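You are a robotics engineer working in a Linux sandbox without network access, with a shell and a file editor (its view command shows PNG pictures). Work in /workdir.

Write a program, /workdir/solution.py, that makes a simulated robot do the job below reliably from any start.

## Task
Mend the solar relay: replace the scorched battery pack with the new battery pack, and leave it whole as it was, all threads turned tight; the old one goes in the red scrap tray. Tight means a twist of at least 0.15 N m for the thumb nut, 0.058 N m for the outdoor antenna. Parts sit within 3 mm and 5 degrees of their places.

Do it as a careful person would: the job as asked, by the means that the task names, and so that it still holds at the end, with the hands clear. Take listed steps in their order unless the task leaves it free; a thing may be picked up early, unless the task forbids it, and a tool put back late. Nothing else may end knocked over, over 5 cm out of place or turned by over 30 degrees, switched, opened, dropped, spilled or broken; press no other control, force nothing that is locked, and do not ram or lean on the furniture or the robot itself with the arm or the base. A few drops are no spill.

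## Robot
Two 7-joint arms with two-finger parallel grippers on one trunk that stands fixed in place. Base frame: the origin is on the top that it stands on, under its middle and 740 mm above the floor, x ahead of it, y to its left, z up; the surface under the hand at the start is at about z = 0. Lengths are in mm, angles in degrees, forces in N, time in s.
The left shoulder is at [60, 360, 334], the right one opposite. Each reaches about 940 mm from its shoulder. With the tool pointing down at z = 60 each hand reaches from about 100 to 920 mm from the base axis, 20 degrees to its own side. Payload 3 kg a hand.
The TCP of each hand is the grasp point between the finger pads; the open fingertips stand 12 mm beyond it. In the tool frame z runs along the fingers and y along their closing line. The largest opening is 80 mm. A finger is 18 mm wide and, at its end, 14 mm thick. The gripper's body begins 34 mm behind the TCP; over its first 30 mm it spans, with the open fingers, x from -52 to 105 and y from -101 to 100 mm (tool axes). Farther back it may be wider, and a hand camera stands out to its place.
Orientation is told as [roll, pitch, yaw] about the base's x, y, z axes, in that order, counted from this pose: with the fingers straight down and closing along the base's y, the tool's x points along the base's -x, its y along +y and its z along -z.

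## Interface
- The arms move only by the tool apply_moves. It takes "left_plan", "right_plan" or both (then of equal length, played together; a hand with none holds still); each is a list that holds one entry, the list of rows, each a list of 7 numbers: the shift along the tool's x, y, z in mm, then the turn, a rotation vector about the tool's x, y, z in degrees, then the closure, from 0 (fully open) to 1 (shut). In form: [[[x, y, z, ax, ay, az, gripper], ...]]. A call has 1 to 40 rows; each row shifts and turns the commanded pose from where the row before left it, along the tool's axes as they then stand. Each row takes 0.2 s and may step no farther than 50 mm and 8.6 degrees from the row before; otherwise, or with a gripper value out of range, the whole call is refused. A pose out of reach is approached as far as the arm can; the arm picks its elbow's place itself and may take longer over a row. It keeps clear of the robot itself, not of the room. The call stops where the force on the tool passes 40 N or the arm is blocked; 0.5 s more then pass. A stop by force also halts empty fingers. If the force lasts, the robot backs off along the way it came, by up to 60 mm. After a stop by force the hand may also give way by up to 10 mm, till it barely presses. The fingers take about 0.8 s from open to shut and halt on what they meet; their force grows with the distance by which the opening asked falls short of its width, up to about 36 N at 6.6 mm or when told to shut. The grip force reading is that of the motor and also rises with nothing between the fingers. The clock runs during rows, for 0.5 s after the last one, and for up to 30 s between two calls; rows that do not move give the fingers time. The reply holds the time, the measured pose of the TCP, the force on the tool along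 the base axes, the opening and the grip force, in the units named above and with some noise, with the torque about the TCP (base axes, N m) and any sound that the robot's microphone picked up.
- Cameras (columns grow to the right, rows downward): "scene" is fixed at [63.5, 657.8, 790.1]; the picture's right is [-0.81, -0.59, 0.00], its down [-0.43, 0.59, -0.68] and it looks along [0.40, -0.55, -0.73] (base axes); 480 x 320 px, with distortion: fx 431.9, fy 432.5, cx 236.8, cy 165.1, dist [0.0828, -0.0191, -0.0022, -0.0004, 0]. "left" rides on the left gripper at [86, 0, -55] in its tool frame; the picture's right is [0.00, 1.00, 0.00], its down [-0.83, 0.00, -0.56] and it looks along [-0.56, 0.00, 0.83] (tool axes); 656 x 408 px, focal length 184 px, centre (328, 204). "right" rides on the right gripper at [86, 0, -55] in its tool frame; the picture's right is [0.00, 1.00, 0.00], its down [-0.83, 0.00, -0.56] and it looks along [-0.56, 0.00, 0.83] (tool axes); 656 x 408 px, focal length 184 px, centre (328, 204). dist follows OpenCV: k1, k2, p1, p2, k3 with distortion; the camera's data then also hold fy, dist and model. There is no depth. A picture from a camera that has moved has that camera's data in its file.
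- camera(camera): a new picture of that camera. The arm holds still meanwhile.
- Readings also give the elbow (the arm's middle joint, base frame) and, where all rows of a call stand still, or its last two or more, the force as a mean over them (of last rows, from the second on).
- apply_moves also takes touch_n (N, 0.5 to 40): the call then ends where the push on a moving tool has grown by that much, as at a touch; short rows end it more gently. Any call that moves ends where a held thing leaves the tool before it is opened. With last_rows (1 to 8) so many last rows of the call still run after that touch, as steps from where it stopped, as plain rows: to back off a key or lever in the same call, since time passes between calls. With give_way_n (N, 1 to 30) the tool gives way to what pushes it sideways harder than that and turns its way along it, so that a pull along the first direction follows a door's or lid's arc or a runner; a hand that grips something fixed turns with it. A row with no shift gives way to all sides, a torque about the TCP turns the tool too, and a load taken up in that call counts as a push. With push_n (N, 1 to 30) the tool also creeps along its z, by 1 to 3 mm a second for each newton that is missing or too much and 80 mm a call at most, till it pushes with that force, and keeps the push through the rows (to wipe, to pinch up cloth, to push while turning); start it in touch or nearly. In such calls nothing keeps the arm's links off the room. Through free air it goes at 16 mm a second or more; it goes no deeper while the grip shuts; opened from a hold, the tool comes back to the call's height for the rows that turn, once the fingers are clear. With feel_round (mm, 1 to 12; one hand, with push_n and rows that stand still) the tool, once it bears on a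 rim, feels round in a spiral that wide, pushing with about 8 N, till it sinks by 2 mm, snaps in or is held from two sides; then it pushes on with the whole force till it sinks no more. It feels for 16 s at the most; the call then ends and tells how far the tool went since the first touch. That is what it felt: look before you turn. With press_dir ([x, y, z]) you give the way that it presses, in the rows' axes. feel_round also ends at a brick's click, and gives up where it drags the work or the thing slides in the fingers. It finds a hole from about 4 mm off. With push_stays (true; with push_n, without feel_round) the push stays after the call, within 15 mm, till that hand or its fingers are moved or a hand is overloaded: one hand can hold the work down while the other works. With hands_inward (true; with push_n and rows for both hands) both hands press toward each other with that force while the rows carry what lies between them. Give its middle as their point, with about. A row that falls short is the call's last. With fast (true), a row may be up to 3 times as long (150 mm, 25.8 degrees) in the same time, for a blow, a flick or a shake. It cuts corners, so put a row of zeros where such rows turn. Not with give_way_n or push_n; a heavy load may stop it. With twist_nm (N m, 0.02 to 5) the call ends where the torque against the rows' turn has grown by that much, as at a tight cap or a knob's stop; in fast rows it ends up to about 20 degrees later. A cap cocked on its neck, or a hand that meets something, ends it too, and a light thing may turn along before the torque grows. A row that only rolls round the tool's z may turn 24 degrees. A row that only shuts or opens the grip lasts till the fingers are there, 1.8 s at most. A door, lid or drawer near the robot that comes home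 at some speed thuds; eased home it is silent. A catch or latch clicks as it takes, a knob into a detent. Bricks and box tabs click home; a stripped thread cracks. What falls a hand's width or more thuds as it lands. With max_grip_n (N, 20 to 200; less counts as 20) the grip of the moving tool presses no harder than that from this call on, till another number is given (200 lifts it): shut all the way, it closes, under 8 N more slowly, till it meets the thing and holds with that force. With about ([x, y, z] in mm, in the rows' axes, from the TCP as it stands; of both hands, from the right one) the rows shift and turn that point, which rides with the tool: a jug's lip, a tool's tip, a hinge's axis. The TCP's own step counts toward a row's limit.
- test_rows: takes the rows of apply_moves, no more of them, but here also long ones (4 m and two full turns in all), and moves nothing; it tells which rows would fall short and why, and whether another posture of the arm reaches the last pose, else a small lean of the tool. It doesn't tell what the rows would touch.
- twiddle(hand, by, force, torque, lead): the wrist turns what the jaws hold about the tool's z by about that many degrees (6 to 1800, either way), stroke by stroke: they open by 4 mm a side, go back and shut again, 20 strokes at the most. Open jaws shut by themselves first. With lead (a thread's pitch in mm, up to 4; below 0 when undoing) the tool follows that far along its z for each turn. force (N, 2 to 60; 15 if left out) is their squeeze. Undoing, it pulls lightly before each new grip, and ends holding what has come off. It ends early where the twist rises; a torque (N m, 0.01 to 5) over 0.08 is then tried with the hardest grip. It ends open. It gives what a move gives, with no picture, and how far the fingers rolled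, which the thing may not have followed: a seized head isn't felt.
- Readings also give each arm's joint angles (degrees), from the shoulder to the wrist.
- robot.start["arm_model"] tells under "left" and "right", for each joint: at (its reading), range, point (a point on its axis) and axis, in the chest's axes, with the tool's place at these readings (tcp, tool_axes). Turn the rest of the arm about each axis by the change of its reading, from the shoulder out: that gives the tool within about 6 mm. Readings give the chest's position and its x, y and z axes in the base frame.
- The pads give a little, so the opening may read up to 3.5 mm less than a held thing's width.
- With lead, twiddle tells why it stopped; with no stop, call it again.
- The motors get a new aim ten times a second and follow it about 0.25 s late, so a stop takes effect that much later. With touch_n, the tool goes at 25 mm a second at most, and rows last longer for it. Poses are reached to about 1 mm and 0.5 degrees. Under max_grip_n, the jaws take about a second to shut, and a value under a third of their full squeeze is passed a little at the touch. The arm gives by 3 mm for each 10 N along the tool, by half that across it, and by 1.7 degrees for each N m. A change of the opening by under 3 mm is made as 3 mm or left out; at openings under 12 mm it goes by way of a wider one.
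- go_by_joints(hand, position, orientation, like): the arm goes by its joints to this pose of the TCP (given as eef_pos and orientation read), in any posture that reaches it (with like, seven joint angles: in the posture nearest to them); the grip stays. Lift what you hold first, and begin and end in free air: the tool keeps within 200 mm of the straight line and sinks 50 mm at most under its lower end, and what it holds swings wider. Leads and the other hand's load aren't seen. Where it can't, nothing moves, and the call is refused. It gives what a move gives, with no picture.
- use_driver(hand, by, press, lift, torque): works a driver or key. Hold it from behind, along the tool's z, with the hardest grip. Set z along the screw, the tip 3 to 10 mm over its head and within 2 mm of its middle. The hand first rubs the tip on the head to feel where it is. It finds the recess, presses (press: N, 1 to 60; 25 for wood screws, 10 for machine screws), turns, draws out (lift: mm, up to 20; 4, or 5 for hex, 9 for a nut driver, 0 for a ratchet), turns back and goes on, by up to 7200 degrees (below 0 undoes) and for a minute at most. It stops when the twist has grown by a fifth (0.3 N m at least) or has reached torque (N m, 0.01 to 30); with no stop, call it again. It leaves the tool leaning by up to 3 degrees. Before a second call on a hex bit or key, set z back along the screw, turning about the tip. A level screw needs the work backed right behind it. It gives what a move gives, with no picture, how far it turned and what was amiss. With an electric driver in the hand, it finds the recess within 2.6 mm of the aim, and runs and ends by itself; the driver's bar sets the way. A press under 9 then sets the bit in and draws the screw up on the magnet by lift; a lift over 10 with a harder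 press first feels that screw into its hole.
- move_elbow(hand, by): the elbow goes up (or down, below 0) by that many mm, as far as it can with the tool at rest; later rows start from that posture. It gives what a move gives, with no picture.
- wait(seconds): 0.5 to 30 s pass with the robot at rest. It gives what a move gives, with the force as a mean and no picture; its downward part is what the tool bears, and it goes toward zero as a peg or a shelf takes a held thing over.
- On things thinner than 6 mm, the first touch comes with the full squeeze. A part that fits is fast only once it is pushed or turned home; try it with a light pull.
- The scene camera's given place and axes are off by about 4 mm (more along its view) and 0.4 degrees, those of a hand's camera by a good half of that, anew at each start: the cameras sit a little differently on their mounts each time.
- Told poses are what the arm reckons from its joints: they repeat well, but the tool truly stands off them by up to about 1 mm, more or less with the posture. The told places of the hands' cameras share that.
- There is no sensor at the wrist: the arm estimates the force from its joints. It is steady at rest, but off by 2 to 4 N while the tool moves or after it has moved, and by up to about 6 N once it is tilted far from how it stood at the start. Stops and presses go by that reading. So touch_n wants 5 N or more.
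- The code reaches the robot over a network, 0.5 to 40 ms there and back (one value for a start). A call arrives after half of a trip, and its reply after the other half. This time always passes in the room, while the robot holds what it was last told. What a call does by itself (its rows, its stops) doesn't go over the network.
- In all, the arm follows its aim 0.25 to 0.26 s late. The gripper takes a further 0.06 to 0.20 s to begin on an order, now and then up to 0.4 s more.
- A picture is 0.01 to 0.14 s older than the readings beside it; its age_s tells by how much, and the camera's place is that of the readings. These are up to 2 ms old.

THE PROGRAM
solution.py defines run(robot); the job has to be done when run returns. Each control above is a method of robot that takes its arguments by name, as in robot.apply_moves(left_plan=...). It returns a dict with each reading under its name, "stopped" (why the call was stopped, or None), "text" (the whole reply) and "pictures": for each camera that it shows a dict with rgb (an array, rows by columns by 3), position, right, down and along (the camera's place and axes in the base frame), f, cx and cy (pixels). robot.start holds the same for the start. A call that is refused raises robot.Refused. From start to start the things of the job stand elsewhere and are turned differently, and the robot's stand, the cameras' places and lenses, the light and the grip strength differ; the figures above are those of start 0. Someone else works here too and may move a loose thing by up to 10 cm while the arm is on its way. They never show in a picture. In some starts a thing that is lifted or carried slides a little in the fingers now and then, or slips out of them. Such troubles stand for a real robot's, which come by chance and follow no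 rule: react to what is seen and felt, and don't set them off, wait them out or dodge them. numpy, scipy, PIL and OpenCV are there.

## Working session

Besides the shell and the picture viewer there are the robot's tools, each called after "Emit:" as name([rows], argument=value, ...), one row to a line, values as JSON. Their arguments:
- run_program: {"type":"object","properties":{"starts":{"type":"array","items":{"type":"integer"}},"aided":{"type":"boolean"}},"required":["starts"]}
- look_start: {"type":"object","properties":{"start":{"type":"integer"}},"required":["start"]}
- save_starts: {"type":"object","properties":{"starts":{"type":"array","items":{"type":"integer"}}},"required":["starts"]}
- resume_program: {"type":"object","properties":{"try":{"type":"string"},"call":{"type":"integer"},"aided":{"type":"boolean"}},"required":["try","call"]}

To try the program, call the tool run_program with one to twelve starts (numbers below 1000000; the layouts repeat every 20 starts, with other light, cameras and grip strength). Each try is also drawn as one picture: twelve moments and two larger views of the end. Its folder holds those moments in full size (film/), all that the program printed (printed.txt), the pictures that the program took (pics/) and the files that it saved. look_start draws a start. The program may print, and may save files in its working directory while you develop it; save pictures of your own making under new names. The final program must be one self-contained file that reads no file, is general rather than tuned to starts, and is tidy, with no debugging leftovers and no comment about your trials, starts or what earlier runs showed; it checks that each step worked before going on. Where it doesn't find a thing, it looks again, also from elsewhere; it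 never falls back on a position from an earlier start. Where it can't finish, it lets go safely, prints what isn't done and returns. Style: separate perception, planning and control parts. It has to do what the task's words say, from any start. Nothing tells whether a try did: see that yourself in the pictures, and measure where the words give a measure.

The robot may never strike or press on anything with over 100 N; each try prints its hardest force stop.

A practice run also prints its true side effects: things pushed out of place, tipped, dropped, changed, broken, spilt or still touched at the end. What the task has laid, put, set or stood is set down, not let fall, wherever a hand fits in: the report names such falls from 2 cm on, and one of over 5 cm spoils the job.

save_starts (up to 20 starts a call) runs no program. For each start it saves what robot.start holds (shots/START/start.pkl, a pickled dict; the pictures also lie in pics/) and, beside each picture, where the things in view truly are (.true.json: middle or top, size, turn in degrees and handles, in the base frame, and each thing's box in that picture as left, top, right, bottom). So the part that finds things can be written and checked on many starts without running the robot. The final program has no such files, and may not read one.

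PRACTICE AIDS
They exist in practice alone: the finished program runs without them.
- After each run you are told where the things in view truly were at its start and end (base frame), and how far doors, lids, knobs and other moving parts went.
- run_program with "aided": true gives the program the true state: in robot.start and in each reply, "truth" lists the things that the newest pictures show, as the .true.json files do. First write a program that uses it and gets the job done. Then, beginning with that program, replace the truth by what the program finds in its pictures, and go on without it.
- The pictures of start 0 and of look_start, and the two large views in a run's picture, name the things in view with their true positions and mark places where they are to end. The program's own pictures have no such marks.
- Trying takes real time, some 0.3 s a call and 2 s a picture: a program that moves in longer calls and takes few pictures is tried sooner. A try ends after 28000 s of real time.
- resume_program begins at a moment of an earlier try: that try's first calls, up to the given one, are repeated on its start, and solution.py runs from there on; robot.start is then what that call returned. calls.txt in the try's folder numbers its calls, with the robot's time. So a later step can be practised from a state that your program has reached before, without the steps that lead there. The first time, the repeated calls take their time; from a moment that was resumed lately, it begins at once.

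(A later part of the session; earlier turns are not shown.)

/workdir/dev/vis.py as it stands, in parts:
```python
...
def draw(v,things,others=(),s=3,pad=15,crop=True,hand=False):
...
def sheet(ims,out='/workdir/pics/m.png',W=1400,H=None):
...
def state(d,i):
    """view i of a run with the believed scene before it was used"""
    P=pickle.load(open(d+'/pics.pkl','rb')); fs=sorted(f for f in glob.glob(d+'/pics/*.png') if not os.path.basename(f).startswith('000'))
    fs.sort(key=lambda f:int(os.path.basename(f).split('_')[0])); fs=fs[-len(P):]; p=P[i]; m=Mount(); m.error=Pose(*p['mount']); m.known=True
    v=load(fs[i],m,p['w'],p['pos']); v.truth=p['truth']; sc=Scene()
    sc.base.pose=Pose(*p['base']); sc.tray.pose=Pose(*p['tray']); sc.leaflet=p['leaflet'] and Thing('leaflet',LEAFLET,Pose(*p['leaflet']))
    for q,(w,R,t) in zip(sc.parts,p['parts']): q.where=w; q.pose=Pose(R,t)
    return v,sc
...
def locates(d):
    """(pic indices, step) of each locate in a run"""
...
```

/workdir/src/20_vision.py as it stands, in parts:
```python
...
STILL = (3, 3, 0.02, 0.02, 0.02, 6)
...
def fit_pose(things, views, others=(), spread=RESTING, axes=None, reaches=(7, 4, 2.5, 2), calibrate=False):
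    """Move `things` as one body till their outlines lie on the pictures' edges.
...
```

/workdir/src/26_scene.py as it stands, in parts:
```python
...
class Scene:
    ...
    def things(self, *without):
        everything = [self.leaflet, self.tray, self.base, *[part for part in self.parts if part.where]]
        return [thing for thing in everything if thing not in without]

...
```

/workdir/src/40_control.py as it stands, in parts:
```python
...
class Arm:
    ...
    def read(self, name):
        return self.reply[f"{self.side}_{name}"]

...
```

```bash
cd /workdir; cat src/15_models.py src/22_search.py; cat dev/vis.py
```

```text
STUDS = ((44, 0), (-44, 0))
POST = (-70, 26)
STUD_TOP = 76
PITCH = 1.0
ALL_ROUND = tuple(range(0, 360, 15))

BASE = Model(
    [box(GREY, 184.3, 100, 5, 10, cut=3, bevel=0.7, marks=[(ANY, rect(72, 41.6, 10))])]
    + [box(DARK, 164.3, 3.4, 10, 13.35, y=side * 42.3) for side in (1, -1)]
    + [box(DARK, 3.4, 80, 10, 13.35, x=side * 84.4) for side in (1, -1)]
    + [rod(ANY, [(4.6, 10), (4.6, STUD_TOP)], x, y, 10, traced=False) for x, y in (*STUDS, POST)], 6)
COVER = Model(
    [box(GREY, 180.3, 96, 0, 57, cut=2, bevel=0.4,
         marks=[(NAVY, rect(125.1, 17.6, 57, 10.1, side * 35.1)) for side in (1, -1)]
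         + [(DARK, ring(3.6, 57, x, y, 10)) for x, y in STUDS] + [(DARK, ring(4.15, 57, *POST, 10))]),
     box(GREY, 14, 44, 57, 75, traced=False)], 6)
NUT = Model([rod(BLUE, [(12.9, 4.8), (12.9, 15.45), (12.35, 16)], marks=[(HOLE, ring(3, 16, n=10))]),
             rod(BLUE, [(7.2, 0), (7.2, 4.8)]), rod(HOLE, [(3, -0.01), (3, 0.01)], n=10)], 3, period=0)
ANTENNA = Model([rod(DARK, [(5.4, 24.2), (4.93, 92.8), (2.9, 96)], n=12),
                 rod(DARK, [(7.3, 0), (7.3, 24.2)], n=12)], 3, period=0)
SLEEVE = Model([rod(WHITE, [(8, 0), (8, 14)], marks=[(HOLE, ring(3.9, 14, n=10))]),
                rod(HOLE, [(3.9, -0.01), (3.9, 0.01)], n=10)], 2.5, period=0)
CLAMP = Model([box(ORANGE, 107.4, 20, 0, 4, cut=1.5, marks=[(ANY, ring(3.4, 4, x, y, 10)) for x, y in STUDS]),
               box(ORANGE, 39.1, 13, 4, 15, bevel=0.4)], 3, period=180)
BOARD = Model([box(RED, 111.5, 43.9, 0, 1.6, cut=1.5, marks=[(ANY, ring(3.7, 1.6, x, y, 10)) for x, y in STUDS]),
               box(RED, 30.5, 23.9, 1.6, 12.25, marks=[(WHITE, rect(30.3, 23.7, 12.25))])], 4, period=180)
NEW_PACK = Model([box(BLUE, 67.9, 37.8, 0, 20, cut=1.5, bevel=1.7,
                      marks=[(WHITE, rect(39.3, 20, 20, -7)), (YELLOW, rect(7.7, 16.6, 20, 22.6))])], 3)
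OLD_PACK = Model([box(BROWN, 67.6, 37.3, 0, 20, cut=1.5, bevel=1.9,
                      marks=[(WHITE, rect(23, 20, 20, -15.3)), (SOOT, ring(12.5, 20, 13.5))])], 3)
TRAY_FLOOR = 4
TRAY = Model([box(RED, 139.3, 99.5, 0, TRAY_FLOOR, cut=3, traced=False)]
             + [box(RED, 135, 3.3, TRAY_FLOOR, 23.6, y=side * 48.1) for side in (1, -1)]
             + [box(RED, 3.3, 95, TRAY_FLOOR, 23.6, x=side * 68) for side in (1, -1)], 6, period=180)
LEAFLET = Model([Solid(GREY, rect(420, 170, 0, y=-11), rect(420, 2, 265, y=39))], 14)
MAST = Model([rod(ANY, [(55, 0), (55, 60)]), box(ANY, 190, 64, 60, 107, x=-27), box(ANY, 140, 44, 107, 900, x=-60)], 50)
SHOULDER = Model([rod(ANY, [(100, 0), (100, 900)])], 50)
FIXTURES = [Thing("mast", MAST, Pose()), *[Thing("shoulder", SHOULDER, Pose.flat(60, y)) for y in (360, -360)]]


def resting(model, R):
    """The pose in which a model, turned by R, lies on the table with its middle over the origin."""
    corners = model.corners @ R.T
    middle = R @ model.centre
    return Pose(R, (-middle[0], -middle[1], -corners[:, 2].min()))


def probes(things):
    """Sample points for a quick test of a pose: places, normals, colour classes and weights.

    Points with a negative weight lie just outside the outline, where the main colour has to end.
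    """
    random = np.random.default_rng(0)
    points, normals, colours = [], [], []
    solids = [(thing.pose, solid) for thing in things for solid in thing.model.solids]
    areas = [[np.linalg.norm(np.cross(f, np.roll(f, -1, 0)).sum(0)) for f in s.faces] for _, s in solids]
    density = 1500 / sum(map(sum, areas))
    for (pose, solid), sizes in zip(solids, areas):
        for index, (face, normal) in enumerate(zip(solid.faces, solid.normals @ pose.R.T)):
            if normal[2] > -0.3:
                n = random.poisson(sizes[index] * density * (0.4 + max(0, normal[2])))
                local = random.dirichlet(np.full(len(face), 1.5 / len(face)), n) @ face
                local += 0.1 * (face.mean(0) - local)
                points.append(pose @ local)
                normals.append(np.tile(normal, (n, 1)))
                colours.append(solid.colour_at(local, np.full(n, index == 1)))
    points, normals, colours = np.vstack(points), np.vstack(normals), np.concatenate(colours)
    bare = colours < ANY
    for pose, solid in solids:
        bare &= ((pose.inverse() @ (points + 2 * normals)) @ solid.normals.T > solid.offsets).any(1)
    chosen, weights = [], []
    for colour in np.unique(colours[bare]):
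        own = random.permutation(np.flatnonzero(bare & (colours == colour)))
        chosen += list(own[:24])
        weights += [len(own) ** 0.3 / len(own[:24])] * len(own[:24])
    body = things[0].pose @ things[0].model.corners
    angles = np.arange(12) * np.pi / 6
    outward = np.c_[np.cos(angles), np.sin(angles), np.zeros(12)]
    planes = ConvexHull(body[:, :2]).equations
    slope = outward[:, :2] @ planes[:, :2].T
    reach = np.where(slope > 1e-6, -planes[:, 2] / np.maximum(slope, 1e-6), np.inf).min(1)
    foot = outward * (reach + 4 + 0.06 * things[0].model.radius)[:, None]
    return (np.vstack([points[chosen], foot, foot + (0, 0, body[:, 2].max())]),
            np.vstack([normals[chosen], outward, -outward]),
            np.r_[colours[chosen], np.full(24, things[0].model.colour)], np.r_[weights, np.full(24, -1.0)])


def usable_pixels(view, others, colour):
    """Mask of the pixels that show neither the hand nor a known thing that could be mistaken."""
    columns, rows = view.size // 4
    pixels = np.mgrid[:rows, :columns][::-1].reshape(2, -1).T * 4 + 1.5
    _, colours, owner = view.cast(pixels, others)

    def enlarged(mask):
        mask = cv2.dilate(mask.reshape(rows, columns).astype(np.uint8), np.ones((2, 2), np.uint8))
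        return cv2.resize(mask, tuple(int(n) for n in view.size), interpolation=cv2.INTER_NEAREST) > 0

    printed = [i for i, thing in enumerate(others) if thing.model is LEAFLET]
    hidden = enlarged((colours == HAND) | (colours == colour) | np.isin(owner, printed))
    if colour == WHITE:
        bright = (view.image.max(2) * 200).clip(0, 255).astype(np.uint8)
        hidden |= enlarged(colours == GREY) & (cv2.absdiff(bright, cv2.medianBlur(bright, 41)) < 20)
    return ~hidden


def look_up(view, layer, points):
    """Values of a per-pixel layer where these points show; 0 outside the picture."""
    pixels = view.project(points)
    index = np.clip(np.rint(pixels), 0, view.size - 1).astype(int)
    return layer[index[..., 1], index[..., 0]] * view.contains(pixels)


def quick_scores(probe, places, yaw, views, masks):
    """How well the sample points match the pictures at each place, for one yaw."""
    points, normals, colours, weights = probe
    R = turn([0, 0, yaw]).T
    points, normals = (places[:, None] + points @ R).astype(np.float32), normals @ R
    total, seen = np.zeros(len(places)), np.zeros(len(places))
    for view, mask in zip(views, masks):
        facing = ((view.camera.t - points) * normals).sum(-1) > 0
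        valid = facing & look_up(view, mask, points)
        match = view.fit_at(colours, view.project(points)) * valid
        inner, outer = np.maximum(weights, 0), np.maximum(-weights, 0)
        share = (valid @ inner) / np.maximum(facing @ inner, 1e-6)
        score = match @ inner / np.maximum(valid @ inner, 1e-6) - 0.6 * (match @ outer) / np.maximum(valid @ outer, 1)
        total += score * share ** 2
        seen += share ** 2
    return total / (seen + 0.3)


def square(middle, span, step):
    """Places on the table round a middle."""
    grid = np.mgrid[-span:span:step, -span:span:step].reshape(2, -1).T + middle[:2]
    return np.c_[grid, np.zeros(len(grid))]


def climb(probe, place, yaw, step, views, masks):
    """From a place and yaw, go uphill in the quick score by fine steps. Returns the score and the pose."""
    for _ in range(4):
        close = place + np.mgrid[-2:3, -2:3, :1].reshape(3, -1).T * step / 3
        scores = {turned: quick_scores(probe, close, turned, views, masks) for turned in yaw + np.arange(-6, 7, 3)}
        yaw = max(scores, key=lambda turned: scores[turned].max())
        before, place = place, close[scores[yaw].argmax()]
        if np.abs(place - before).max() < step / 2:
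            break
    return scores[yaw].max(), Pose.flat(*place, yaw)


def search(things, views, others, middle, span, ways=None, lift=None, spread=RESTING, tries=5, yaws=None):
    """Look for `things`, one rigid body, up to `span` from a place. Returns the fits, the best first.

    ways: poses in which it may lie, if not as now. lift: raises places on the table to where it may rest.
    yaws: those that it may have, 10 degrees apart, if not all.
    """
    model = things[0].model
    step = max(3.5, model.radius / 10)
    grid = lift(square(middle, span, step)) if lift else square(middle, span, step)
    masks = [usable_pixels(view, others, model.colour) for view in views]
    blurred = [cv2.blur(view.fit[model.colour] * mask, (5, 5)) for view, mask in zip(views, masks)]
    guesses = []
    for lying in ways or [Pose.flat(0, 0, things[0].pose.t[2])]:
        body = [t.at(lying @ things[0].pose.inverse() @ t.pose) for t in things]
        probe = probes(body)
        main = probe[0][(probe[2] == model.colour) & (probe[3] > 0)]
        spots = grid[:, None] + (main[:8] - main.mean(0)) * 0.3 + main.mean(0)
        hits = sum(look_up(view, layer, spots).mean(1) for view, layer in zip(views, blurred))
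        share = hits / (0.3 + sum(look_up(view, mask, spots).mean(1) for view, mask in zip(views, masks)))
        period = model.period if abs(lying.R[2, 2]) > 0.99 else 360
        turns = np.arange(0, max(1, period), 10) if yaws is None or not period else yaws
        likely = np.argsort(-share)[:45000 // len(turns)]
        places = grid[likely[share[likely] > 0.12]]
        if not len(places):
            continue
        scores = np.array([quick_scores(probe, places, yaw, views, masks) for yaw in turns])
        for rank in range(tries):
            i, j = np.unravel_index(scores.argmax(), scores.shape)
            score, place = climb(probe, places[j], turns[i], step, views, masks)
            guesses.append((score * (1 if rank else 1.2), [t.at(place @ t.pose) for t in body]))
            near = np.linalg.norm(places - places[j], axis=1) < min(0.6 * model.radius, 3 * step + 2 * rank * step)
            scores[np.ix_(np.abs(wrap(turns - turns[i], 10 * len(turns))) < 45, near)] = -1
    guesses.sort(key=lambda guess: -guess[0])
    fits = [fit_pose(body, views, others, spread, reaches=(6, 4, 3, 2))
            for score, body in guesses[:tries + 3 * len(ways or ())] if score > 0.45 * guesses[0][0] > 0]
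    return sorted(fits, key=lambda fit: -fit.quality)


import json,glob,sys,os
import numpy as np, cv2
G=globals()
for f in sorted(glob.glob('/workdir/src/*.py')): exec(open(f).read(),G)
def log(*a): print(*a)
def report(tag,name,fit,thing): print(tag,name,f'q{fit.quality:.2f} e{fit.edges:.2f} a{fit.area:.2f} n{fit.count}',fit.pose.t-thing.pose.t,round(fit.pose.tilt,1))
def load(path,mount,w,tcp=None):
    p=json.load(open(path[:-4]+'.json')); p['rgb']=cv2.imread(path)[...,::-1]
    R=np.column_stack([p['right'],p['down'],p['along']]); v=View(p,mount,tcp if tcp is not None else (Pose(R,p['position'])@CAMERA_IN_TOOL.inverse()).t,w); v.name=os.path.basename(path); return v
def draw(v,things,others=(),s=3,pad=15,crop=True,hand=False):
    im=cv2.resize((np.clip(v.image,0,1)*255).astype(np.uint8),None,fx=s,fy=s,interpolation=cv2.INTER_CUBIC)
    pts,pix,nr,col=outline(v,things,others)
    if hand:
        g=np.mgrid[0:656:3,0:408:3].reshape(2,-1).T.astype(float); c=v.cast(g,[])[1]
        for q in g[c==HAND]: cv2.circle(im,tuple(((q+.5)*s).astype(int)),1,(255,0,255),-1)
    if len(pix):
        off,conf=trace(v,pix,nr,col,2.5)
        for q,o,c in zip(pix,off,conf):
            cv2.circle(im,tuple(np.rint(((q+.5)*s-.5)*16).astype(int)),18,(0,255,0) if abs(o)<.9 and c>.25 else (255,0,255) if c>.25 else (0,255,255),-1,cv2.LINE_AA,4)
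    if crop:
        c=np.clip(v.project(np.vstack([t.pose@t.model.corners for t in things])),0,v.size-1)
        lo=np.maximum(c.min(0)-pad,0).astype(int)*s; hi=(c.max(0)+pad).astype(int)*s
        im=im[lo[1]:hi[1],lo[0]:hi[0]]
    return np.ascontiguousarray(im[::-1,::-1])
def sheet(ims,out='/workdir/pics/m.png',W=1400,H=None):
    if H: ims=[cv2.resize(i,None,fx=min(H/i.shape[0],W/i.shape[1]),fy=min(H/i.shape[0],W/i.shape[1]),interpolation=cv2.INTER_AREA) for i in ims]
    x=y=h=0; pl=[]
    for i in ims:
        if x+i.shape[1]>W and x: x=0; y+=h; h=0
        pl.append((x,y)); x+=i.shape[1]+3; h=max(h,i.shape[0]+3)
    S=np.zeros((y+h,max(a+i.shape[1] for (a,b),i in zip(pl,ims)),3),np.uint8)
    for (a,b),i in zip(pl,ims): S[b:b+i.shape[0],a:a+i.shape[1]]=i
    cv2.imwrite(out,S[...,::-1])
def ortho(v,pose,z,lx,ly,s=6):
    X,Y=np.meshgrid(np.arange(-lx*s/2,lx*s/2)/s,-np.arange(-ly*s/2,ly*s/2)/s)
    px=v.project(pose@np.stack([X,Y,np.full(X.shape,z)],-1)).astype(np.float32)
    im=(np.clip(cv2.remap(v.image,px,None,cv2.INTER_CUBIC),0,1)*255).astype(np.uint8)
    for k in range(-int(lx/20)*10,int(lx/2)+1,10):
        for j in range(-int(ly/20)*10,int(ly/2)+1,10): cv2.circle(im,(int(lx*s/2+k*s),int(ly*s/2-j*s)),3 if k==0 or j==0 else 1,(0,255,0),-1)
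    return im

import pickle,time
np.set_printoptions(precision=1,suppress=True)
F=Pose.flat
def runviews(d,mounts=None):
    mounts=mounts or {'left':Mount(),'right':Mount()}
    P=pickle.load(open(d+'/pics.pkl','rb')); fs=sorted(f for f in glob.glob(d+'/pics/*.png') if not os.path.basename(f).startswith('000'))
    vs=[]
    for p,f in zip(P,fs):
        v=load(f,mounts[p['side']],p['w'],p['pos']); v.truth=p['truth']; v.side=p['side']; v.n=p['n']; vs.append(v)
    return vs
def state(d,i):
    """view i of a run with the believed scene before it was used"""
    P=pickle.load(open(d+'/pics.pkl','rb')); fs=sorted(f for f in glob.glob(d+'/pics/*.png') if not os.path.basename(f).startswith('000'))
    fs.sort(key=lambda f:int(os.path.basename(f).split('_')[0])); fs=fs[-len(P):]; p=P[i]; m=Mount(); m.error=Pose(*p['mount']); m.known=True
    v=load(fs[i],m,p['w'],p['pos']); v.truth=p['truth']; sc=Scene()
    sc.base.pose=Pose(*p['base']); sc.tray.pose=Pose(*p['tray']); sc.leaflet=p['leaflet'] and Thing('leaflet',LEAFLET,Pose(*p['leaflet']))
    for q,(w,R,t) in zip(sc.parts,p['parts']): q.where=w; q.pose=Pose(R,t)
    return v,sc
def held_views(d):
    P=pickle.load(open(d+'/pics.pkl','rb'))
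    return [(i,[w for w,_,_ in p['parts']].index('hand')) for i,p in enumerate(P) if 'parts' in p and 'hand' in [w for w,_,_ in p['parts']]]
import io,zlib,base64
class _Un(pickle.Unpickler):
    def persistent_load(s,k): return G.get(k)
def step(d,i):
    j=Job.__new__(Job); j.__dict__.update(_Un(io.BytesIO(zlib.decompress(base64.b64decode(pickle.load(open(f'{d}/step{i}.pkl','rb'))[2])))).load()); j.scene.around=surroundings(j.scene.wood); return j
def locates(d):
    """(pic indices, step) of each locate in a run"""
    import re
    out=[]; pics=[]; step=0
    for l in open(d+'/log.txt'):
        if l.startswith('====='): step=int(l.split()[1])
        m=re.match(r'#\d+ pic (\d+)',l)
        if m: pics.append(int(m[1]))
        if re.match(r'LOST|RETRY|DROP|  settled|   locate ',l) and not l.startswith('   locate '): pics=[]
        if l.startswith('   locate '): out.append((pics[-3:],step,l.split(' q ')[0][10:])); pics=[]
    return out
def lost_state(d,pics,name):
    vs=[state(d,i)[0] for i in pics]; sc=state(d,pics[-1])[1]
    for v in vs: v.mount=vs[0].mount
    c=[p for p in sc.parts if p.name==name and p.where in (None,'astray')] or [p for p in sc.parts if p.name==name]
    return vs,sc,c[0]
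```

```bash
cd /workdir; cat src/50_job.py
```

```text
# =============================================================================
# Job
# =============================================================================

LOOKOUTS = [[(400, -120, 340, -55), (400, 0, 340, 0), (400, 150, 340, 80), (330, 0, 340, 190)],
            [(460, 200, 330, 140), (300, 180, 330, 30), (330, -60, 330, -40), (480, -200, 330, 110)]]
SEARCH_PLACES = [(380, 0), (330, 280), (330, -280), (560, 250), (560, -250)]
PROBES = [(0, 0), (0, 0), (-1.2, 0), (1.2, 0), (0, 1), (0, -1), (-2.5, 0), (2.5, 0)]


class Job:
    def __init__(self, robot):
        self.arms = [Arm(robot, "left"), Arm(robot, "right")]
        self.arm = self.main = self.helper = None
        self.scene = Scene()
        self.load = self.grip = None

    # ----- getting about -----

    def go(self, goal, clearance=0.0, then=None):
        """Travel to a stance, or as far above it as the things below demand, if the arm can go on to `then`."""
        if self.arm.swivel > 90 and not self.load:
            self.straighten()
        if not self.try_ways(goal, clearance, then):
            log("   way refused")  # DEV
            self.straighten()
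            if not self.try_ways(goal, clearance, then):
                self.arm.reach.refused.append(goal if then is None else then)
                raise Retry("the arm finds no way")

    def try_ways(self, goal, clearance=0.0, then=None):
        arm, heights = self.arm, self.scene.heights(self.load)
        points = hand_points(round(max(arm.width, arm.opening)), 0)
        floor = max(130, min(arm.stance[2], goal[2]))
        if self.load:
            points = np.vstack([points, self.grip.pose.inverse() @ self.load.model.corners,
                                self.grip.pose.inverse() @ footprint(self.load.model)])
            floor = 28 - (points @ tool_pose(goal).R[2]).min()
        goal = changed(goal, z=goal[2] + max(0, clearance - slack(heights, goal, points)))
        arm.raise_elbow()
        for way in routes(arm.reach, arm.stance, goal, heights, points, floor):
            if arm.can_follow(way + ([] if then is None else between(goal, then, 25))):
                arm.travel(way)
                return True
        return False

    def straighten(self):
        """Bring the arm into its usual posture, in the middle of its reach."""
        arm = self.arm
        place = arm.reach.place_at(500, np.clip(arm.reach.bearing(arm.stance), *sorted(arm.reach.open_side)))
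        if not self.try_ways(upright(*place, 200, arm.reach.yaw_at(place, -45)), 70):
            arm.play(between(arm.stance, changed(arm.stance, z=max(250, arm.stance[2])), 20))
        if arm.swivel > 45 and arm.stance[2] > 100:
            arm.unswivel()

    def use(self, arm):
        """Let this arm work and the other rest."""
        if arm is not self.arm:
            self.go(self.arm.reach.rest)
            self.arm.raise_elbow()
            self.arm = arm
        if not arm.mount.known:
            self.calibrate()

    # ----- looking -----

    def look(self):
        if self.load:
            self.load.pose = self.arm.measured @ self.grip.pose.inverse()
        view = self.arm.look()
        snapshot(self, view)  # DEV
        return view

    def look_round(self, place, heights, wrists=(-165, -45, 75)):
        """Pictures of a place from several sides, as far as the arm can take them."""
        reach, views = self.arm.reach, []
        place = reach.nearest(place)
        wrists = sorted(wrists, reverse=bool(reach.wrist(self.arm.stance) > -45))
        for wrist, z in zip(wrists, itertools.cycle(heights)):
            with contextlib.suppress(Retry):
                self.go(upright(*place, z, reach.yaw_at(place, wrist)), 25)
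                views.append(self.look())
        return views or [self.look()]

    def survey(self):
        left, self.arm = self.arms
        for arm in self.arms:
            arm.rise(360, 40)
        left.move(left.reach.rest)
        views = []
        for lookouts in LOOKOUTS:
            for lookout in lookouts:
                self.arm.move(upright(*lookout))
                views.append(self.look())
            if self.scene.survey(views):
                return
        raise Trouble("relay, new pack, tray and leaflet were not all found")

    def calibrate(self):
        """Look at the relay from all sides to learn how the camera sits."""
        for _ in range(3):
            views = self.look_round(self.scene.base.centre, (300, 205), (-180, -90, 0, 90))
            if self.scene.calibrate(views):
                return
            self.arm.mount.error = Pose()
            self.scene.follow(self.scene.base, views, 200)
        raise Trouble("the relay does not look as it should")

    def find(self, thing, near):
        """Look for a thing from several sides, first round a place and then all over the table."""
        scene = self.scene
        for place in [near, *SEARCH_PLACES]:
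            views = self.look_round(place, (210,))
            scene.review(views, thing)
            if thing not in scene.parts or thing.where == "relay":
                if scene.follow(thing, views, 260):
                    return
            elif scene.locate(thing, views, place, 260):
                if scene.locate(thing, self.look_round(thing.centre, (thing.centre[2] + 90,)), thing.centre, 40):
                    return
                thing.where = None
        raise Trouble(f"the {thing.name} is not to be found")

    def see(self, thing, view):
        """Update a thing from a picture; if it has gone from its place, find it and plan anew.

        A close picture shows too little of a large thing to tell where it has gone.
        """
        before = thing.pose
        seen = self.scene.is_hidden(thing, view) or self.scene.follow(thing, [view])
        moved = np.linalg.norm(thing.pose.t - before.t) > 12 or abs((thing.pose @ before.inverse()).yaw) > 12
        if not seen or (moved and thing in (self.scene.tray, *self.scene.relay())):
            self.find(thing, thing.centre)
        if moved or not seen:
            raise Retry(f"the {thing.name} has been moved")

    # ----- taking -----

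    def pick(self, part, stance, grip):
        arm, in_slot = self.arm, part.where in ("relay", "studs")
        if in_slot and part.turns:
            stance = changed(stance, yaw=self.sweep(part, stance)[0])
        on_part = part.pose.inverse() @ tool_pose(stance)
        arm.opening = grip.opening
        self.go(backed(stance, 45), 15, stance)
        self.see(part, self.look())
        stance = stance_of(part.pose @ on_part, stance[3])
        ready = backed(stance, 45)
        arm.move(ready)
        touched = arm.play(between(ready, stance, 5), touch_n=7)
        if touched and np.linalg.norm(arm.measured.t - stance[:3]) > (5 if part.where == "astray" else 2.5):
            log("   pick blocked", arm.measured.t - stance[:3])  # DEV
            arm.reach.refused.append(stance)
        elif part.where == "astray" or self.scene.is_unmoved(part, self.look()):
            arm.grip(0)
            if abs(arm.width - grip.width) < 2.5:
                return self.take_up(part, grip)
            log("   pick missed", arm.width)  # DEV
            arm.grip(grip.opening)
        arm.move(ready, 15)
        if part.where == "astray":
            self.find(part, part.centre)
        raise Retry(f"the {part.name} was not gripped")

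    def take_up(self, part, grip):
        """Free a gripped part from where it is."""
        arm, where = self.arm, part.where
        if where in ("relay", "studs") and part.turns:
            self.unscrew(part)
        self.load, self.grip, part.where = part, grip, "hand"
        if where in ("relay", "studs"):
            arm.rise(STUD_TOP + part.height + 12, 12)
        elif where == "astray":
            arm.rise(arm.stance[2] + 25, 8)

    def sweep(self, part, stance):
        """The widest span of yaws through which the hand can turn at a stance."""
        reach, planner = self.arm.reach, self.planner(part, "table")
        spans = [[]]
        for yaw in sorted(reach.yaw_at(stance, np.linspace(reach.WRIST[0] + 3, reach.WRIST[1] - 3, 30))):
            if planner.stance(reach, tool_pose(changed(stance, yaw=yaw)), planner.round_relay, part.opening) is None:
                spans.append([])
            else:
                spans[-1].append(yaw)
        span = max(spans, key=len)
        if len(span) < 5:
            raise Trouble(f"there is no room to turn the {part.name}")
        return span[0], span[-1]

    def unscrew(self, part):
        """Turn the gripped part off its thread, and see that the relay stays behind when it is raised."""
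        arm, scene, where = self.arm, self.scene, part.where
        sweep = self.sweep(part, arm.stance)
        if where == "relay":
            arm.roll(-25, PITCH, 5)
            angles = [370 * part.turns + 130, 360, 360]
        else:
            angles = [0] + [360] * (part.turns + 2)
        for angle in angles:
            if scene.follow_thread(part, self.look()) > 15:
                raise Trouble(f"the relay turns along with the {part.name}")
            arm.wind(-angle, sweep, part.opening)
            low = arm.stance
            arm.rise(low[2] + 6, 2)
            part.where = None
            flat = scene.relay_is_flat(self.look())
            part.where = where
            if flat:
                return
            arm.move(low, 2)
        raise Trouble(f"the {part.name} does not come off")

    # ----- putting -----

    def aim(self, part, host, place, yaw):
        """Look how the part is held and where its host is; returns the stance for the part's place on the host."""
        view = self.look()
        if abs(self.arm.width - self.grip.width) > 4:
            raise Lost(f"the {part.name} is no longer between the jaws")
        self.scene.follow_held(part, view)
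        grip = self.grip
        self.grip = Grip(part.pose.inverse() @ view.hand.pose, grip.opening, grip.width, grip.proper)
        log("   in hand", self.grip.pose.inverse().t, stance_of(self.grip.pose, 0)[3:])  # DEV
        if host:
            self.see(host, view)
        return stance_of((host.pose @ place if host else place) @ self.grip.pose, yaw)

    def let_go(self, part, pose, where):
        part.pose, part.where, self.load = pose, where, None
        self.arm.grip(min(80, self.grip.width + 8))

    def lay(self, part, where, stance, target):
        """Set the held part down on the table or in the tray."""
        arm, scene = self.arm, self.scene
        host = scene.tray if where == "tray" else None
        place = host.pose.inverse() @ target if host else target
        self.go(stance, 120 if host else 25, stance)
        top = arm.stance[2]
        for _ in range(2):
            stance = self.aim(part, host, place, stance[3])
            arm.move(changed(stance, z=top))
            touched = arm.feel_down([(stance[2] + 6, 5), (stance[2] - 10, 1.5)], 5)
            log("   touch", touched, arm.measured.t[2] - stance[2])  # DEV
            if touched and arm.measured.t[2] < stance[2] + 4.5:
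                break
            arm.rise(top)
        else:
            arm.reach.refused.append(stance)
            scene.review(self.look_round(target.t, (210,)), part)
            raise Retry(f"the {part.name} does not come down where it should")
        pose = settled(part, tool_pose(stance) @ self.grip.pose.inverse(), TRAY_FLOOR if host else 0)
        self.let_go(part, pose, where if host or pose.tilt < 1 else "astray")
        arm.move(backed(arm.stance, 45), 20)
        self.see(part, self.look())
        scene.settle(part, part.pose)

    def fit(self, part, stance, target):
        """Put the held part into its slot in the relay."""
        arm, scene = self.arm, self.scene
        place = scene.base.pose.inverse() @ target
        over = STUD_TOP + 12 - part.slot.t[2]
        self.go(changed(stance, z=stance[2] + over), 0, stance)
        arm.heard = ""
        for aside in PROBES:
            stance = self.aim(part, scene.base, place, stance[3])
            stance[:2] += tool_pose(stance).R[:2, :2] @ aside
            arm.move(changed(stance, z=stance[2] + over - 6))
            seat = stance[2] + part.turns * PITCH
            entry = stance[2] + (10 if part.model is COVER else over - 12)
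            legs = [(entry + 4, 5), (max(entry - 4, seat + 5), 2), (seat + 5, 5), (seat - 6, 1.5)]
            touched = arm.feel_down(legs, 10 if part is scene.new_pack else 5 if part.turns else 6)
            log("   touch", touched, arm.measured.t[2] - seat, arm.measured.t - stance[:3])  # DEV
            if touched and arm.measured.t[2] < seat + 2.2:
                break
            arm.rise(stance[2] + over, 8)
        else:
            self.grip.proper = False
            raise Retry(f"the {part.name} does not go into its slot")
        if part is scene.new_pack and not self.snap_in():
            arm.rise(stance[2] + over, 8)
            raise Retry(f"the {part.name} does not snap in")
        if part.turns:
            self.screw_on(part)
        self.let_go(part, scene.base.pose @ part.slot, "relay")
        arm.rise(max(STUD_TOP, part.pose.t[2] + part.model.height) + 25, 12)
        self.check_seat(part)

    def snap_in(self):
        """Press the held pack down. True if it is heard to snap home."""
        arm = self.arm
        for force in (22, 9):
            if "snap" not in arm.heard:
                arm.feel_down([(arm.stance[2] - 14, 1)], force)
        log("   snap", arm.heard)  # DEV
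        arm.move(changed(arm.stance, z=arm.measured.t[2]), 2)
        return "snap" in arm.heard

    def check_seat(self, part):
        scene = self.scene
        for views in (lambda: [self.look()], lambda: self.look_round(part.centre, (part.centre[2] + 110,))):
            views = views()
            if scene.follow(scene.base, views) and scene.is_seated(part, views):
                return
        log("NOT SEATED", part.name)  # DEV
        part.where = None
        self.find(part, part.centre)
        raise Retry(f"the {part.name} is not seated")

    def centre_on(self, part, turns_left):
        """With open jaws, look where the relay has drifted and get over the part again. Returns the drift in yaw."""
        arm, base = self.arm, self.scene.base
        place = part.slot.shifted(z=turns_left * PITCH)
        arm.grip(part.opening)
        part.pose = base.pose @ place
        drift = self.scene.follow_thread(part, self.look())
        arm.move(upright(*base.pose @ place @ (0, 0, part.height), arm.stance[3]), 3)
        return drift

    def screw_on(self, part):
        """Run the part down its thread by long strokes, and tighten it by feel."""
        arm, scene = self.arm, self.scene
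        arm.turn_about((scene.base.pose @ part.slot).t, 80)
        self.let_go(part, scene.base.pose @ part.slot, None)
        left = 360 * (part.turns - 0.6) - 80
        while self.centre_on(part, 0.6 + left / 360) < 8 and left > 1:
            left = arm.wind(left, self.sweep(part, arm.stance), part.opening, twist_nm=0.24)
        self.tighten(part)

    def tighten(self, part):
        """Turn the part till the twist rises, then a little at a time, till the twist that it takes is proved.

        That takes one reading well over the mark or two just over it; a reading falls short where the pads slip.
        """
        arm, twists = self.arm, [0]
        for _ in range(8):
            arm.roll(arm.stance[3] - np.mean(self.sweep(part, arm.stance)))
            if twists[-1] > 0.3 * part.torque or arm.twiddle(700, part.torque + 0.03):
                twists.append(arm.try_twist(11, part.opening))
                log("   twist", part.name, arm.reply["clock"], len(twists) - 1, twists[-1])  # DEV
                if max(twists) > part.torque + 0.05 or sorted(twists)[-2] > part.torque:
                    return
            self.centre_on(part, 0)
        raise Trouble(f"the {part.name} could not be proved tight")

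    # ----- the repair -----

    def planner(self, part, goal):
        return Planner(self.scene, part, goal, self.main.reach, self.helper.reach)

    def choose_arms(self):
        def drawback(arm):
            reach, scene = arm.reach, self.scene
            relay, *others = [reach.distance(thing.centre) for thing in (scene.base, scene.new_pack, scene.tray)]
            return (max(0, 400 - relay, relay - 680) / 10 + abs(relay - 520) / 500
                    + sum(not reach.NEAR + 15 < distance < reach.FAR - 15 for distance in others))

        self.main, self.helper = sorted(self.arms, key=drawback)

    def make_room(self, part, goal):
        """Move a laid part that keeps the hand from gripping this one."""
        near = [other for other in self.scene.parts if other is not part and other.where in ("table", "astray")
                and np.linalg.norm(other.centre - part.centre) < 170 + other.model.radius]
        near.sort(key=lambda other: np.linalg.norm(other.centre - part.centre) - other.model.radius)
        for count in range(1, len(near) + 1):
            with self.scene.without(near[:count]):
                helps = self.planner(part, goal).pick(self.arm.stance)
            for other in near[:count][::-1] if helps else ():
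                if self.planner(other, "table").pick(self.arm.stance):
                    return self.bring(other, "table", 6)
        self.shove(part, goal)

    def shove(self, part, goal):
        """Push a part out of a corner with the shut fingers."""
        push = part.where in ("table", "astray") and self.planner(part, goal).shove(self.arm.stance)
        if not push:
            raise Trouble(f"there is no way to grip the {part.name}")
        reach, first, last = push
        log("  plan shove", first, last)  # DEV
        self.use(self.main if reach is self.main.reach else self.helper)
        arm = self.arm
        arm.opening = 0
        self.go(backed(first, 45), 15, first)
        self.see(part, self.look())
        arm.move(backed(first, 45))
        if arm.play(between(arm.stance, first, 5), touch_n=7) or arm.play(between(first, last, 4), touch_n=6):
            reach.refused.append(first)
        arm.move(np.r_[arm.stance[:3] - 4 * unit(last - first)[:3], arm.stance[3:]])
        arm.move(backed(arm.stance, 45), 15)
        arm.grip(part.opening)
        part.where = None
        self.find(part, last)

    def advance(self, part, goal):
        """Take the part up or put it down. True once it has been put at its goal."""
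        planner = self.planner(part, goal)
        if not self.load:
            choice = planner.pick(self.arm.stance)
            if choice is None:
                self.make_room(part, goal)
                return False
            reach, stance, grip = choice
            log("  plan pick", part.where, reach is self.main.reach, stance, grip.cost, grip.width)  # DEV
            self.use(self.main if reach is self.main.reach else self.helper)
            self.pick(part, stance, grip)
            return False
        reach = self.arm.reach
        wrist = -45 + 60 * reach.sign if goal == "relay" and part.turns else reach.wrist(self.arm.stance)
        choice = planner.put(reach, self.grip, wrist)
        if choice is None:
            raise Trouble(f"there is no place for the {part.name}")
        where, stance, target = choice
        log("  plan put", where, stance, target.tilt)  # DEV
        if where == "relay":
            self.fit(part, stance, target)
        else:
            self.lay(part, where, stance, target)
        return part.where == goal

    def bring(self, part, goal, moves=24):
        """Get a part to the relay, the tray or a free spot on the table."""
        for arm in self.arms:
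            arm.reach.refused = []
        mishap, setback = None, "it took too many moves"
        for _ in range(moves):
            try:
                if mishap:
                    self.recover(part, mishap)
                    mishap = None
                if part.where == goal == "tray" or self.advance(part, goal):
                    return
            except Retry as exception:
                log("RETRY", exception)  # DEV
                setback = exception
            except (Lost, Blocked) as exception:
                log(type(exception).__name__.upper(), part.name, exception)  # DEV
                mishap = setback = exception
        raise Trouble(f"the {part.name} could not be brought to the {goal} ({setback})")

    def recover(self, part, mishap):
        """After a part has slipped out or the arm has run into something, see how things lie."""
        arm, near = self.arm, self.arm.stance[:3]
        if isinstance(mishap, Lost):
            if self.load:
                part.pose = arm.measured @ self.grip.pose.inverse()
            self.load = part.where = None
            arm.grip(part.opening)
        with contextlib.suppress(Blocked):
            arm.rise(min(near[2] + 60, 260))
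        if part.where is None:
            self.find(part, near)
        else:
            self.scene.review(self.look_round(near, (210,)), self.load)

    def mend(self):
        scene = self.scene
        self.survey()
        self.choose_arms()
        self.use(self.main)
        in_the_way = scene.parts[:-2]
        for part in in_the_way:
            self.bring(part, "table")
        self.bring(scene.old_pack, "tray")
        for part in [scene.new_pack, *reversed(in_the_way)]:
            self.bring(part, "relay")
        self.inspect()

    def inspect(self):
        """Look the closed relay over."""
        scene = self.scene
        views = self.look_round(scene.base.centre, (230,))
        if not scene.follow(scene.base, views):
            raise Trouble("the relay does not look as it should")
        for part in scene.parts:
            if (part.turns or part.model is COVER) and not scene.is_seated(part, views):
                raise Trouble(f"the {part.name} is not in its place")

    def withdraw(self):
        """Set down whatever is held, let go and take the hand away."""
        with contextlib.suppress(Trouble):
            if self.load:
                self.bring(self.load, "table", 4)
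        with contextlib.suppress(Trouble):
            if self.load:
                self.arm.feel_down([(13, 4)], 6)
        with contextlib.suppress(Trouble):
            if not self.arm.opening:
                self.load = None
                self.arm.grip(min(80, self.arm.width + 8))
                self.arm.move(backed(self.arm.stance, 30), 15)
            if self.scene.leaflet:
                self.go(self.arm.reach.rest)

    def undone(self):
        """What is not where it should end."""
        return [f"the {part.name} is not {'in the tray' if goal == 'tray' else 'known to be fitted'}"
                for part in self.scene.parts
                for goal in ["tray" if part is self.scene.old_pack else "relay"] if part.where != goal]


def run(robot):
    job = Job(robot)
    try:
        job.mend()
        print("The relay is mended.")
    except (Trouble, robot.Refused) as trouble:
        print("Not done:", "; ".join([str(trouble), *job.undone()]))
        log("TROUBLE", str(trouble))  # DEV
    with contextlib.suppress(robot.Refused):
        job.withdraw()
```

```bash
cd /workdir; grep -n "" runs/051_start2128/log.txt | sed -n '/===== 9/,$p' | grep -v "^[0-9]*:#" | cut -c1-170 | head -90; cat > /tmp/a.py <<'E'
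exec(open('/workdir/dev/vis.py').read())
d='runs/051_start2128'
print(locates(d))
E
python3 /tmp/a.py
```

```text
400:===== 9 old pack tray call 247 t 376
401:  plan pick relay True [386.0, 167.0, 33.4, 95.1, -0.0, 0.0] 0 37.4
404:   gap [-0.5, 0.1, 0.2] [0.2, -0.1, -0.1]
406:   follow relay q 0.81 e 0.91 n 100 moved [-0.3, -0.2, -0.0] 0.0 tilt 0.0
408:   gap [-0.1, 0.2, 0.3] [0.2, -0.1, -0.1]
411:   follow relay q 0.74 e 0.8 n 100 moved [0.3, 0.0, -0.0] -0.1 tilt 0.0
414:   gap [-0.2, 0.2, -0.1] [-0.0, -0.0, -0.1]
415:  plan put tray [362.3, -109.6, 27.4, 73.7, -0.0, 0.0] 0.0
418:LOST old pack a part has slipped out
421:   gap [-0.4, -0.3, -0.2] [-0.1, 0.0, -0.0]
424:   gap [0.0, 0.1, 1.0] [-0.2, -0.0, -0.2]
428:   gap [0.2, 0.2, -0.8] [-0.0, 0.1, 0.1]
432:   gap [0.3, -0.1, 0.7] [0.2, 0.1, 0.1]
434:   follow relay q 0.68 e 0.81 n 150 moved [-0.6, -0.1, 0.0] -0.0 tilt 0.0
435:   follow tray q 0.68 e 0.74 n 150 moved [0.6, 0.3, -0.0] 0.2 tilt 0.0
436:   follow antenna q 0.86 e 0.99 n 100 moved [-0.3, -0.2, -0.0] 9.7 tilt 0.0
437:   follow thumb nut q 0.82 e 0.89 n 150 moved [-0.3, -0.0, 0.0] 1.3 tilt 0.0
438:   follow thumb nut q 0.82 e 0.9 n 150 moved [-0.1, 0.7, 0.0] 2.1 tilt 0.0
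439:   follow board q 0.87 e 1.0 n 150 moved [0.5, 0.3, -0.0] -0.0 tilt 0.0
440:   follow sleeve q 0.78 e 0.93 n 150 moved [-0.1, 0.4, 0.0] 1.6 tilt 0.0
441:   follow clamp q 0.83 e 0.85 n 150 moved [0.4, 1.1, -0.0] -0.0 tilt 0.0
442:  cands 0.50@[389, 102, 46]t90 0.50@[389, 102, 46]t90 0.49@[389, 102, 46]t90 0.49@[389, 102, 46]t90
443:   locate old pack q 0.5 e 0.84 n 150 moved [-1.2, 45.6, -6.3] -9.5 tilt 89.7
444:  settled astray [392.2, 92.5, 46.0] 89.66
447:   gap [0.1, -0.2, -0.3] [0.2, -0.4, -0.1]
451:   gap [0.1, 0.2, -0.2] [-0.1, -0.2, -0.0]
455:   gap [0.1, 0.4, 0.4] [0.2, 0.2, 0.1]
457:  cands 0.37@[390, 102, 44]t90 0.36@[390, 102, 44]t90 0.36@[390, 102, 44]t90 0.36@[390, 102, 44]t90
458:   locate old pack q 0.37 e 0.7 n 150 moved [-4.9, 19.2, -2.5] -0.4 tilt 89.9
459:  settled astray [387.2, 111.7, 43.6] 89.85
460:  plan pick astray True [390.7, 98.9, 48.1, 105.3, 0.0, -35.9] 233.0 37.4
463:   gap [0.1, -0.6, 0.3] [0.2, 0.2, 0.1]
465:   follow old pack q 0.17 e 0.58 n 100 moved [0.2, 0.1, 0.0] 0.3 tilt 89.9
469:   gap [-0.2, 0.5, -0.0] [-0.2, -0.0, -0.1]
473:   gap [-0.1, -0.3, 0.0] [0.3, 0.1, -0.0]
477:   gap [-0.6, 0.1, -0.1] [0.1, -0.0, -0.1]
479:   follow relay q 0.78 e 0.85 n 150 moved [0.0, 0.1, 0.0] 0.0 tilt 0.0
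480:   follow antenna q 0.92 e 0.99 n 150 moved [-0.2, 0.1, -0.0] 2.9 tilt 0.0
481:   follow thumb nut q 0.73 e 0.83 n 150 moved [0.2, -0.0, 0.0] 2.8 tilt 0.0
482:   follow thumb nut q 0.83 e 0.92 n 150 moved [-0.0, 0.1, 0.0] 5.2 tilt 0.0
483:   follow cover q 0.74 e 0.85 n 117 moved [-0.6, -0.6, -0.0] 0.1 tilt 0.0
484:   follow sleeve q 0.7 e 0.93 n 100 moved [-0.3, -0.3, -0.0] -2.2 tilt 0.0
485:   follow sleeve q 0.81 e 0.88 n 150 moved [-0.1, 0.2, -0.0] -1.1 tilt 0.0
486:  cands 0.40@[390, 102, 44]t90 0.40@[390, 102, 44]t90 0.38@[390, 102, 44]t90 0.35@[389, 103, 44]t90
487:   locate old pack q 0.4 e 0.69 n 150 moved [-0.1, 0.1, 0.1] -0.0 tilt 89.7
488:  settled astray [387.1, 111.7, 43.7] 89.66
491:   gap [0.3, 0.3, 0.1] [0.1, -0.0, -0.0]
495:   gap [0.2, 0.2, -0.0] [0.0, -0.2, 0.2]
499:   gap [0.4, 0.5, 0.4] [-0.1, 0.1, 0.3]
501:  cands 0.37@[390, 102, 44]t90 0.37@[390, 102, 44]t90 0.36@[390, 103, 44]t90 0.36@[390, 103, 44]t90
502:   locate old pack q 0.37 e 0.68 n 150 moved [0.4, 0.1, -0.0] -21.6 tilt 89.9
503:  settled astray [387.5, 111.9, 43.7] 89.91
504:RETRY the old pack has been moved
505:  plan pick astray True [391.0, 99.1, 48.1, 105.4, 0.2, -35.9] 233.0 37.4
508:   gap [0.2, -0.2, -0.1] [0.1, 0.1, 0.0]
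510:   follow old pack q 0.16 e 0.59 n 100 moved [0.3, -0.3, -0.0] 0.3 tilt 89.9
514:   gap [0.4, 0.1, 0.1] [0.0, -0.0, 0.1]
518:   gap [0.1, 0.1, -0.3] [0.0, 0.0, -0.1]
522:   gap [-0.5, 0.2, -0.5] [0.1, -0.1, -0.1]
524:   follow relay q 0.78 e 0.84 n 150 moved [-0.0, 0.1, 0.0] 0.0 tilt 0.0
525:   follow antenna q 0.88 e 0.97 n 121 moved [0.3, -0.1, -0.0] -1.8 tilt 0.0
526:   follow thumb nut q 0.75 e 0.84 n 150 moved [-0.1, 0.2, 0.0] 1.3 tilt 0.0
527:   follow thumb nut q 0.86 e 0.93 n 150 moved [-0.1, 0.1, 0.0] -0.4 tilt 0.0
528:   follow cover q 0.73 e 0.86 n 100 moved [0.1, -0.0, -0.0] -0.1 tilt 0.0
529:   follow sleeve q 0.76 e 0.96 n 100 moved [0.1, -0.1, 0.0] -0.1 tilt 0.0
530:   follow sleeve q 0.7 e 0.87 n 150 moved [-0.0, -0.0, -0.0] -4.5 tilt 0.0
531:   follow clamp q 0.86 e 0.89 n 100 moved [0.1, 0.1, -0.0] 0.1 tilt 0.0
532:  cands 0.39@[390, 102, 44]t89 0.38@[390, 102, 44]t89 0.38@[390, 102, 44]t89 0.37@[390, 102, 44]t90
533:   locate old pack q 0.39 e 0.69 n 150 moved [-0.7, -0.3, 0.1] -23.4 tilt 89.4
534:  settled astray [386.9, 111.6, 43.8] 89.4
537:   gap [-0.1, 0.2, -0.1] [-0.3, 0.1, 0.2]
541:   gap [-0.1, -0.0, 0.3] [-0.2, 0.1, -0.0]
545:   gap [0.2, -0.2, 0.2] [0.1, -0.2, 0.1]
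547:  cands 0.36@[390, 102, 44]t90 0.36@[390, 102, 44]t90 0.36@[390, 102, 44]t90 0.35@[390, 103, 44]t90
548:   locate old pack q 0.36 e 0.66 n 150 moved [0.6, 0.1, 0.0] -1.4 tilt 90.0
549:  settled astray [387.5, 111.7, 43.8] 90.03
550:RETRY the old pack has been moved
551:  plan pick astray True [390.9, 98.9, 48.3, 105.3, 0.2, -36.0] 233.0 37.4
554:   gap [-0.1, 0.3, -0.1] [0.1, 0.1, -0.0]
556:   follow old pack q 0.17 e 0.57 n 100 moved [0.3, -0.0, 0.0] 0.4 tilt 90.0
559:   gap [0.4, -0.5, 0.1] [-0.1, 0.3, 0.2]
563:   gap [-0.3, -0.2, 0.1] [-0.1, -0.3, -0.3]
567:   gap [-0.2, -0.0, 0.0] [-0.1, 0.0, -0.1]
569:   follow relay q 0.78 e 0.84 n 150 moved [0.2, -0.1, 0.0] -0.0 tilt 0.0
570:   follow antenna q 0.9 e 0.99 n 117 moved [0.1, -0.1, -0.0] -1.0 tilt 0.0
571:   follow thumb nut q 0.78 e 0.88 n 150 moved [0.2, -0.2, -0.0] 6.9 tilt 0.0
572:   follow thumb nut q 0.88 e 0.95 n 150 moved [0.2, -0.1, 0.0] -0.2 tilt 0.0
573:   follow cover q 0.73 e 0.85 n 100 moved [0.2, -0.1, -0.0] 0.0 tilt 0.0
574:   follow sleeve q 0.71 e 0.96 n 100 moved [0.2, -0.2, 0.0] 0.1 tilt 0.0
575:   follow sleeve q 0.78 e 0.92 n 150 moved [0.2, -0.1, -0.0] -0.3 tilt 0.0
[([48, 49, 50], 9, 'old pack'), ([51, 52, 53], 9, 'old pack'), ([55, 56, 57], 9, 'old pack'), ([58, 59, 60], 9, 'old pack'), ([62, 63, 64], 9, 'old pack'), ([65, 66, 67], 9, 'old pack'), ([69, 70, 71], 9, 'old pack'), ([72, 73, 74], 9, 'old pack'), ([76, 77, 78], 9, 'old pack'), ([79, 80, 81], 9, 'old pack'), ([83, 84, 85], 9, 'old pack'), ([86, 87, 88], 9, 'old pack'), ([90, 91, 92], 9, 'old pack'), ([93, 94, 95], 9, 'old pack'), ([97, 98, 99], 9, 'old pack'), ([100, 101, 102], 9, 'old pack'), ([104, 105, 106], 9, 'old pack'), ([107, 108, 109], 9, 'old pack'), ([111, 112, 113], 9, 'old pack'), ([114, 115, 116], 9, 'old pack'),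 ([118, 119, 120], 9, 'old pack'), ([121, 122, 123], 9, 'old pack'), ([127, 128, 129], 9, 'old pack'), ([130, 131, 132], 9, 'old pack'), ([137, 138, 139], 9, 'old pack'), ([140, 141, 142], 9, 'old pack'), ([144, 145, 146], 9, 'old pack'), ([147, 148, 149], 9, 'old pack'), ([150, 151, 152], 9, 'old pack'), ([153, 154, 155], 9, 'old pack'), ([157, 158, 159], 9, 'old pack'), ([160, 161, 162], 9, 'old pack'), ([164, 165, 166], 9, 'old pack'), ([167, 168, 169], 9, 'old pack'), ([170, 171, 172], 9, 'old pack'), ([173, 174, 175], 9, 'old pack'), ([177, 178, 179], 9, 'old pack'), ([180, 181, 182], 9, 'old pack'), ([183, 184, 185], 9, 'old pack'), ([186, 187, 188], 9, 'old pack'), ([189, 190, 191], 9, 'old pack'), ([192, 193, 194], 9, 'old pack'), ([195, 196, 197], 9, 'old pack'), ([198, 199, 200], 9, 'old pack'), ([201, 202, 203], 9, 'old pack')]
```

```bash
cd /workdir; cat > /tmp/a.py <<'E'
exec(open('/workdir/dev/vis.py').read())
d='runs/051_start2128'
ims=[]
for i in (49,51,52,53,54,138,140,141,142,143,163,165):
    v,sc=state(d,min(i,203))
    p=state(d,54 if i<100 else 143 if i<150 else 170)[1].old_pack
    if p.where is None: print(i,'none')
    f=fit_pose([p],[v],sc.things(sc.old_pack),STILL)
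    print(i,p.where,p.pose.t,round(p.pose.tilt),f'q{f.quality:.2f} e{f.edges:.2f} a{f.area:.2f}')
    ims.append(draw(v,f.things,sc.things(sc.old_pack),s=4))
sheet(ims,H=330)
E
python3 /tmp/a.py
```

```text
49 astray [387.2 111.7  43.6] 90 q0.45 e0.75 a0.60
51 astray [387.2 111.7  43.6] 90 q0.54 e0.81 a0.67
52 astray [387.2 111.7  43.6] 90 q0.38 e0.69 a0.55
53 astray [387.2 111.7  43.6] 90 q0.47 e0.76 a0.62
54 astray [387.2 111.7  43.6] 90 q0.17 e0.58 a0.29
138 astray [ 471.3 -237.    18.6] 90 q0.52 e0.84 a0.62
140 astray [ 471.3 -237.    18.6] 90 q0.66 e0.85 a0.77
141 astray [ 471.3 -237.    18.6] 90 q0.27 e0.55 a0.50
142 astray [ 471.3 -237.    18.6] 90 q0.23 e0.50 a0.45
143 astray [ 471.3 -237.    18.6] 90 q0.24 e0.68 a0.35
163 none
163 None [ 471.2 -236.9   18.6] 90 q0.24 e0.70 a0.35
165 none
165 None [ 471.2 -236.9   18.6] 90 q0.57 e0.86 a0.67
```

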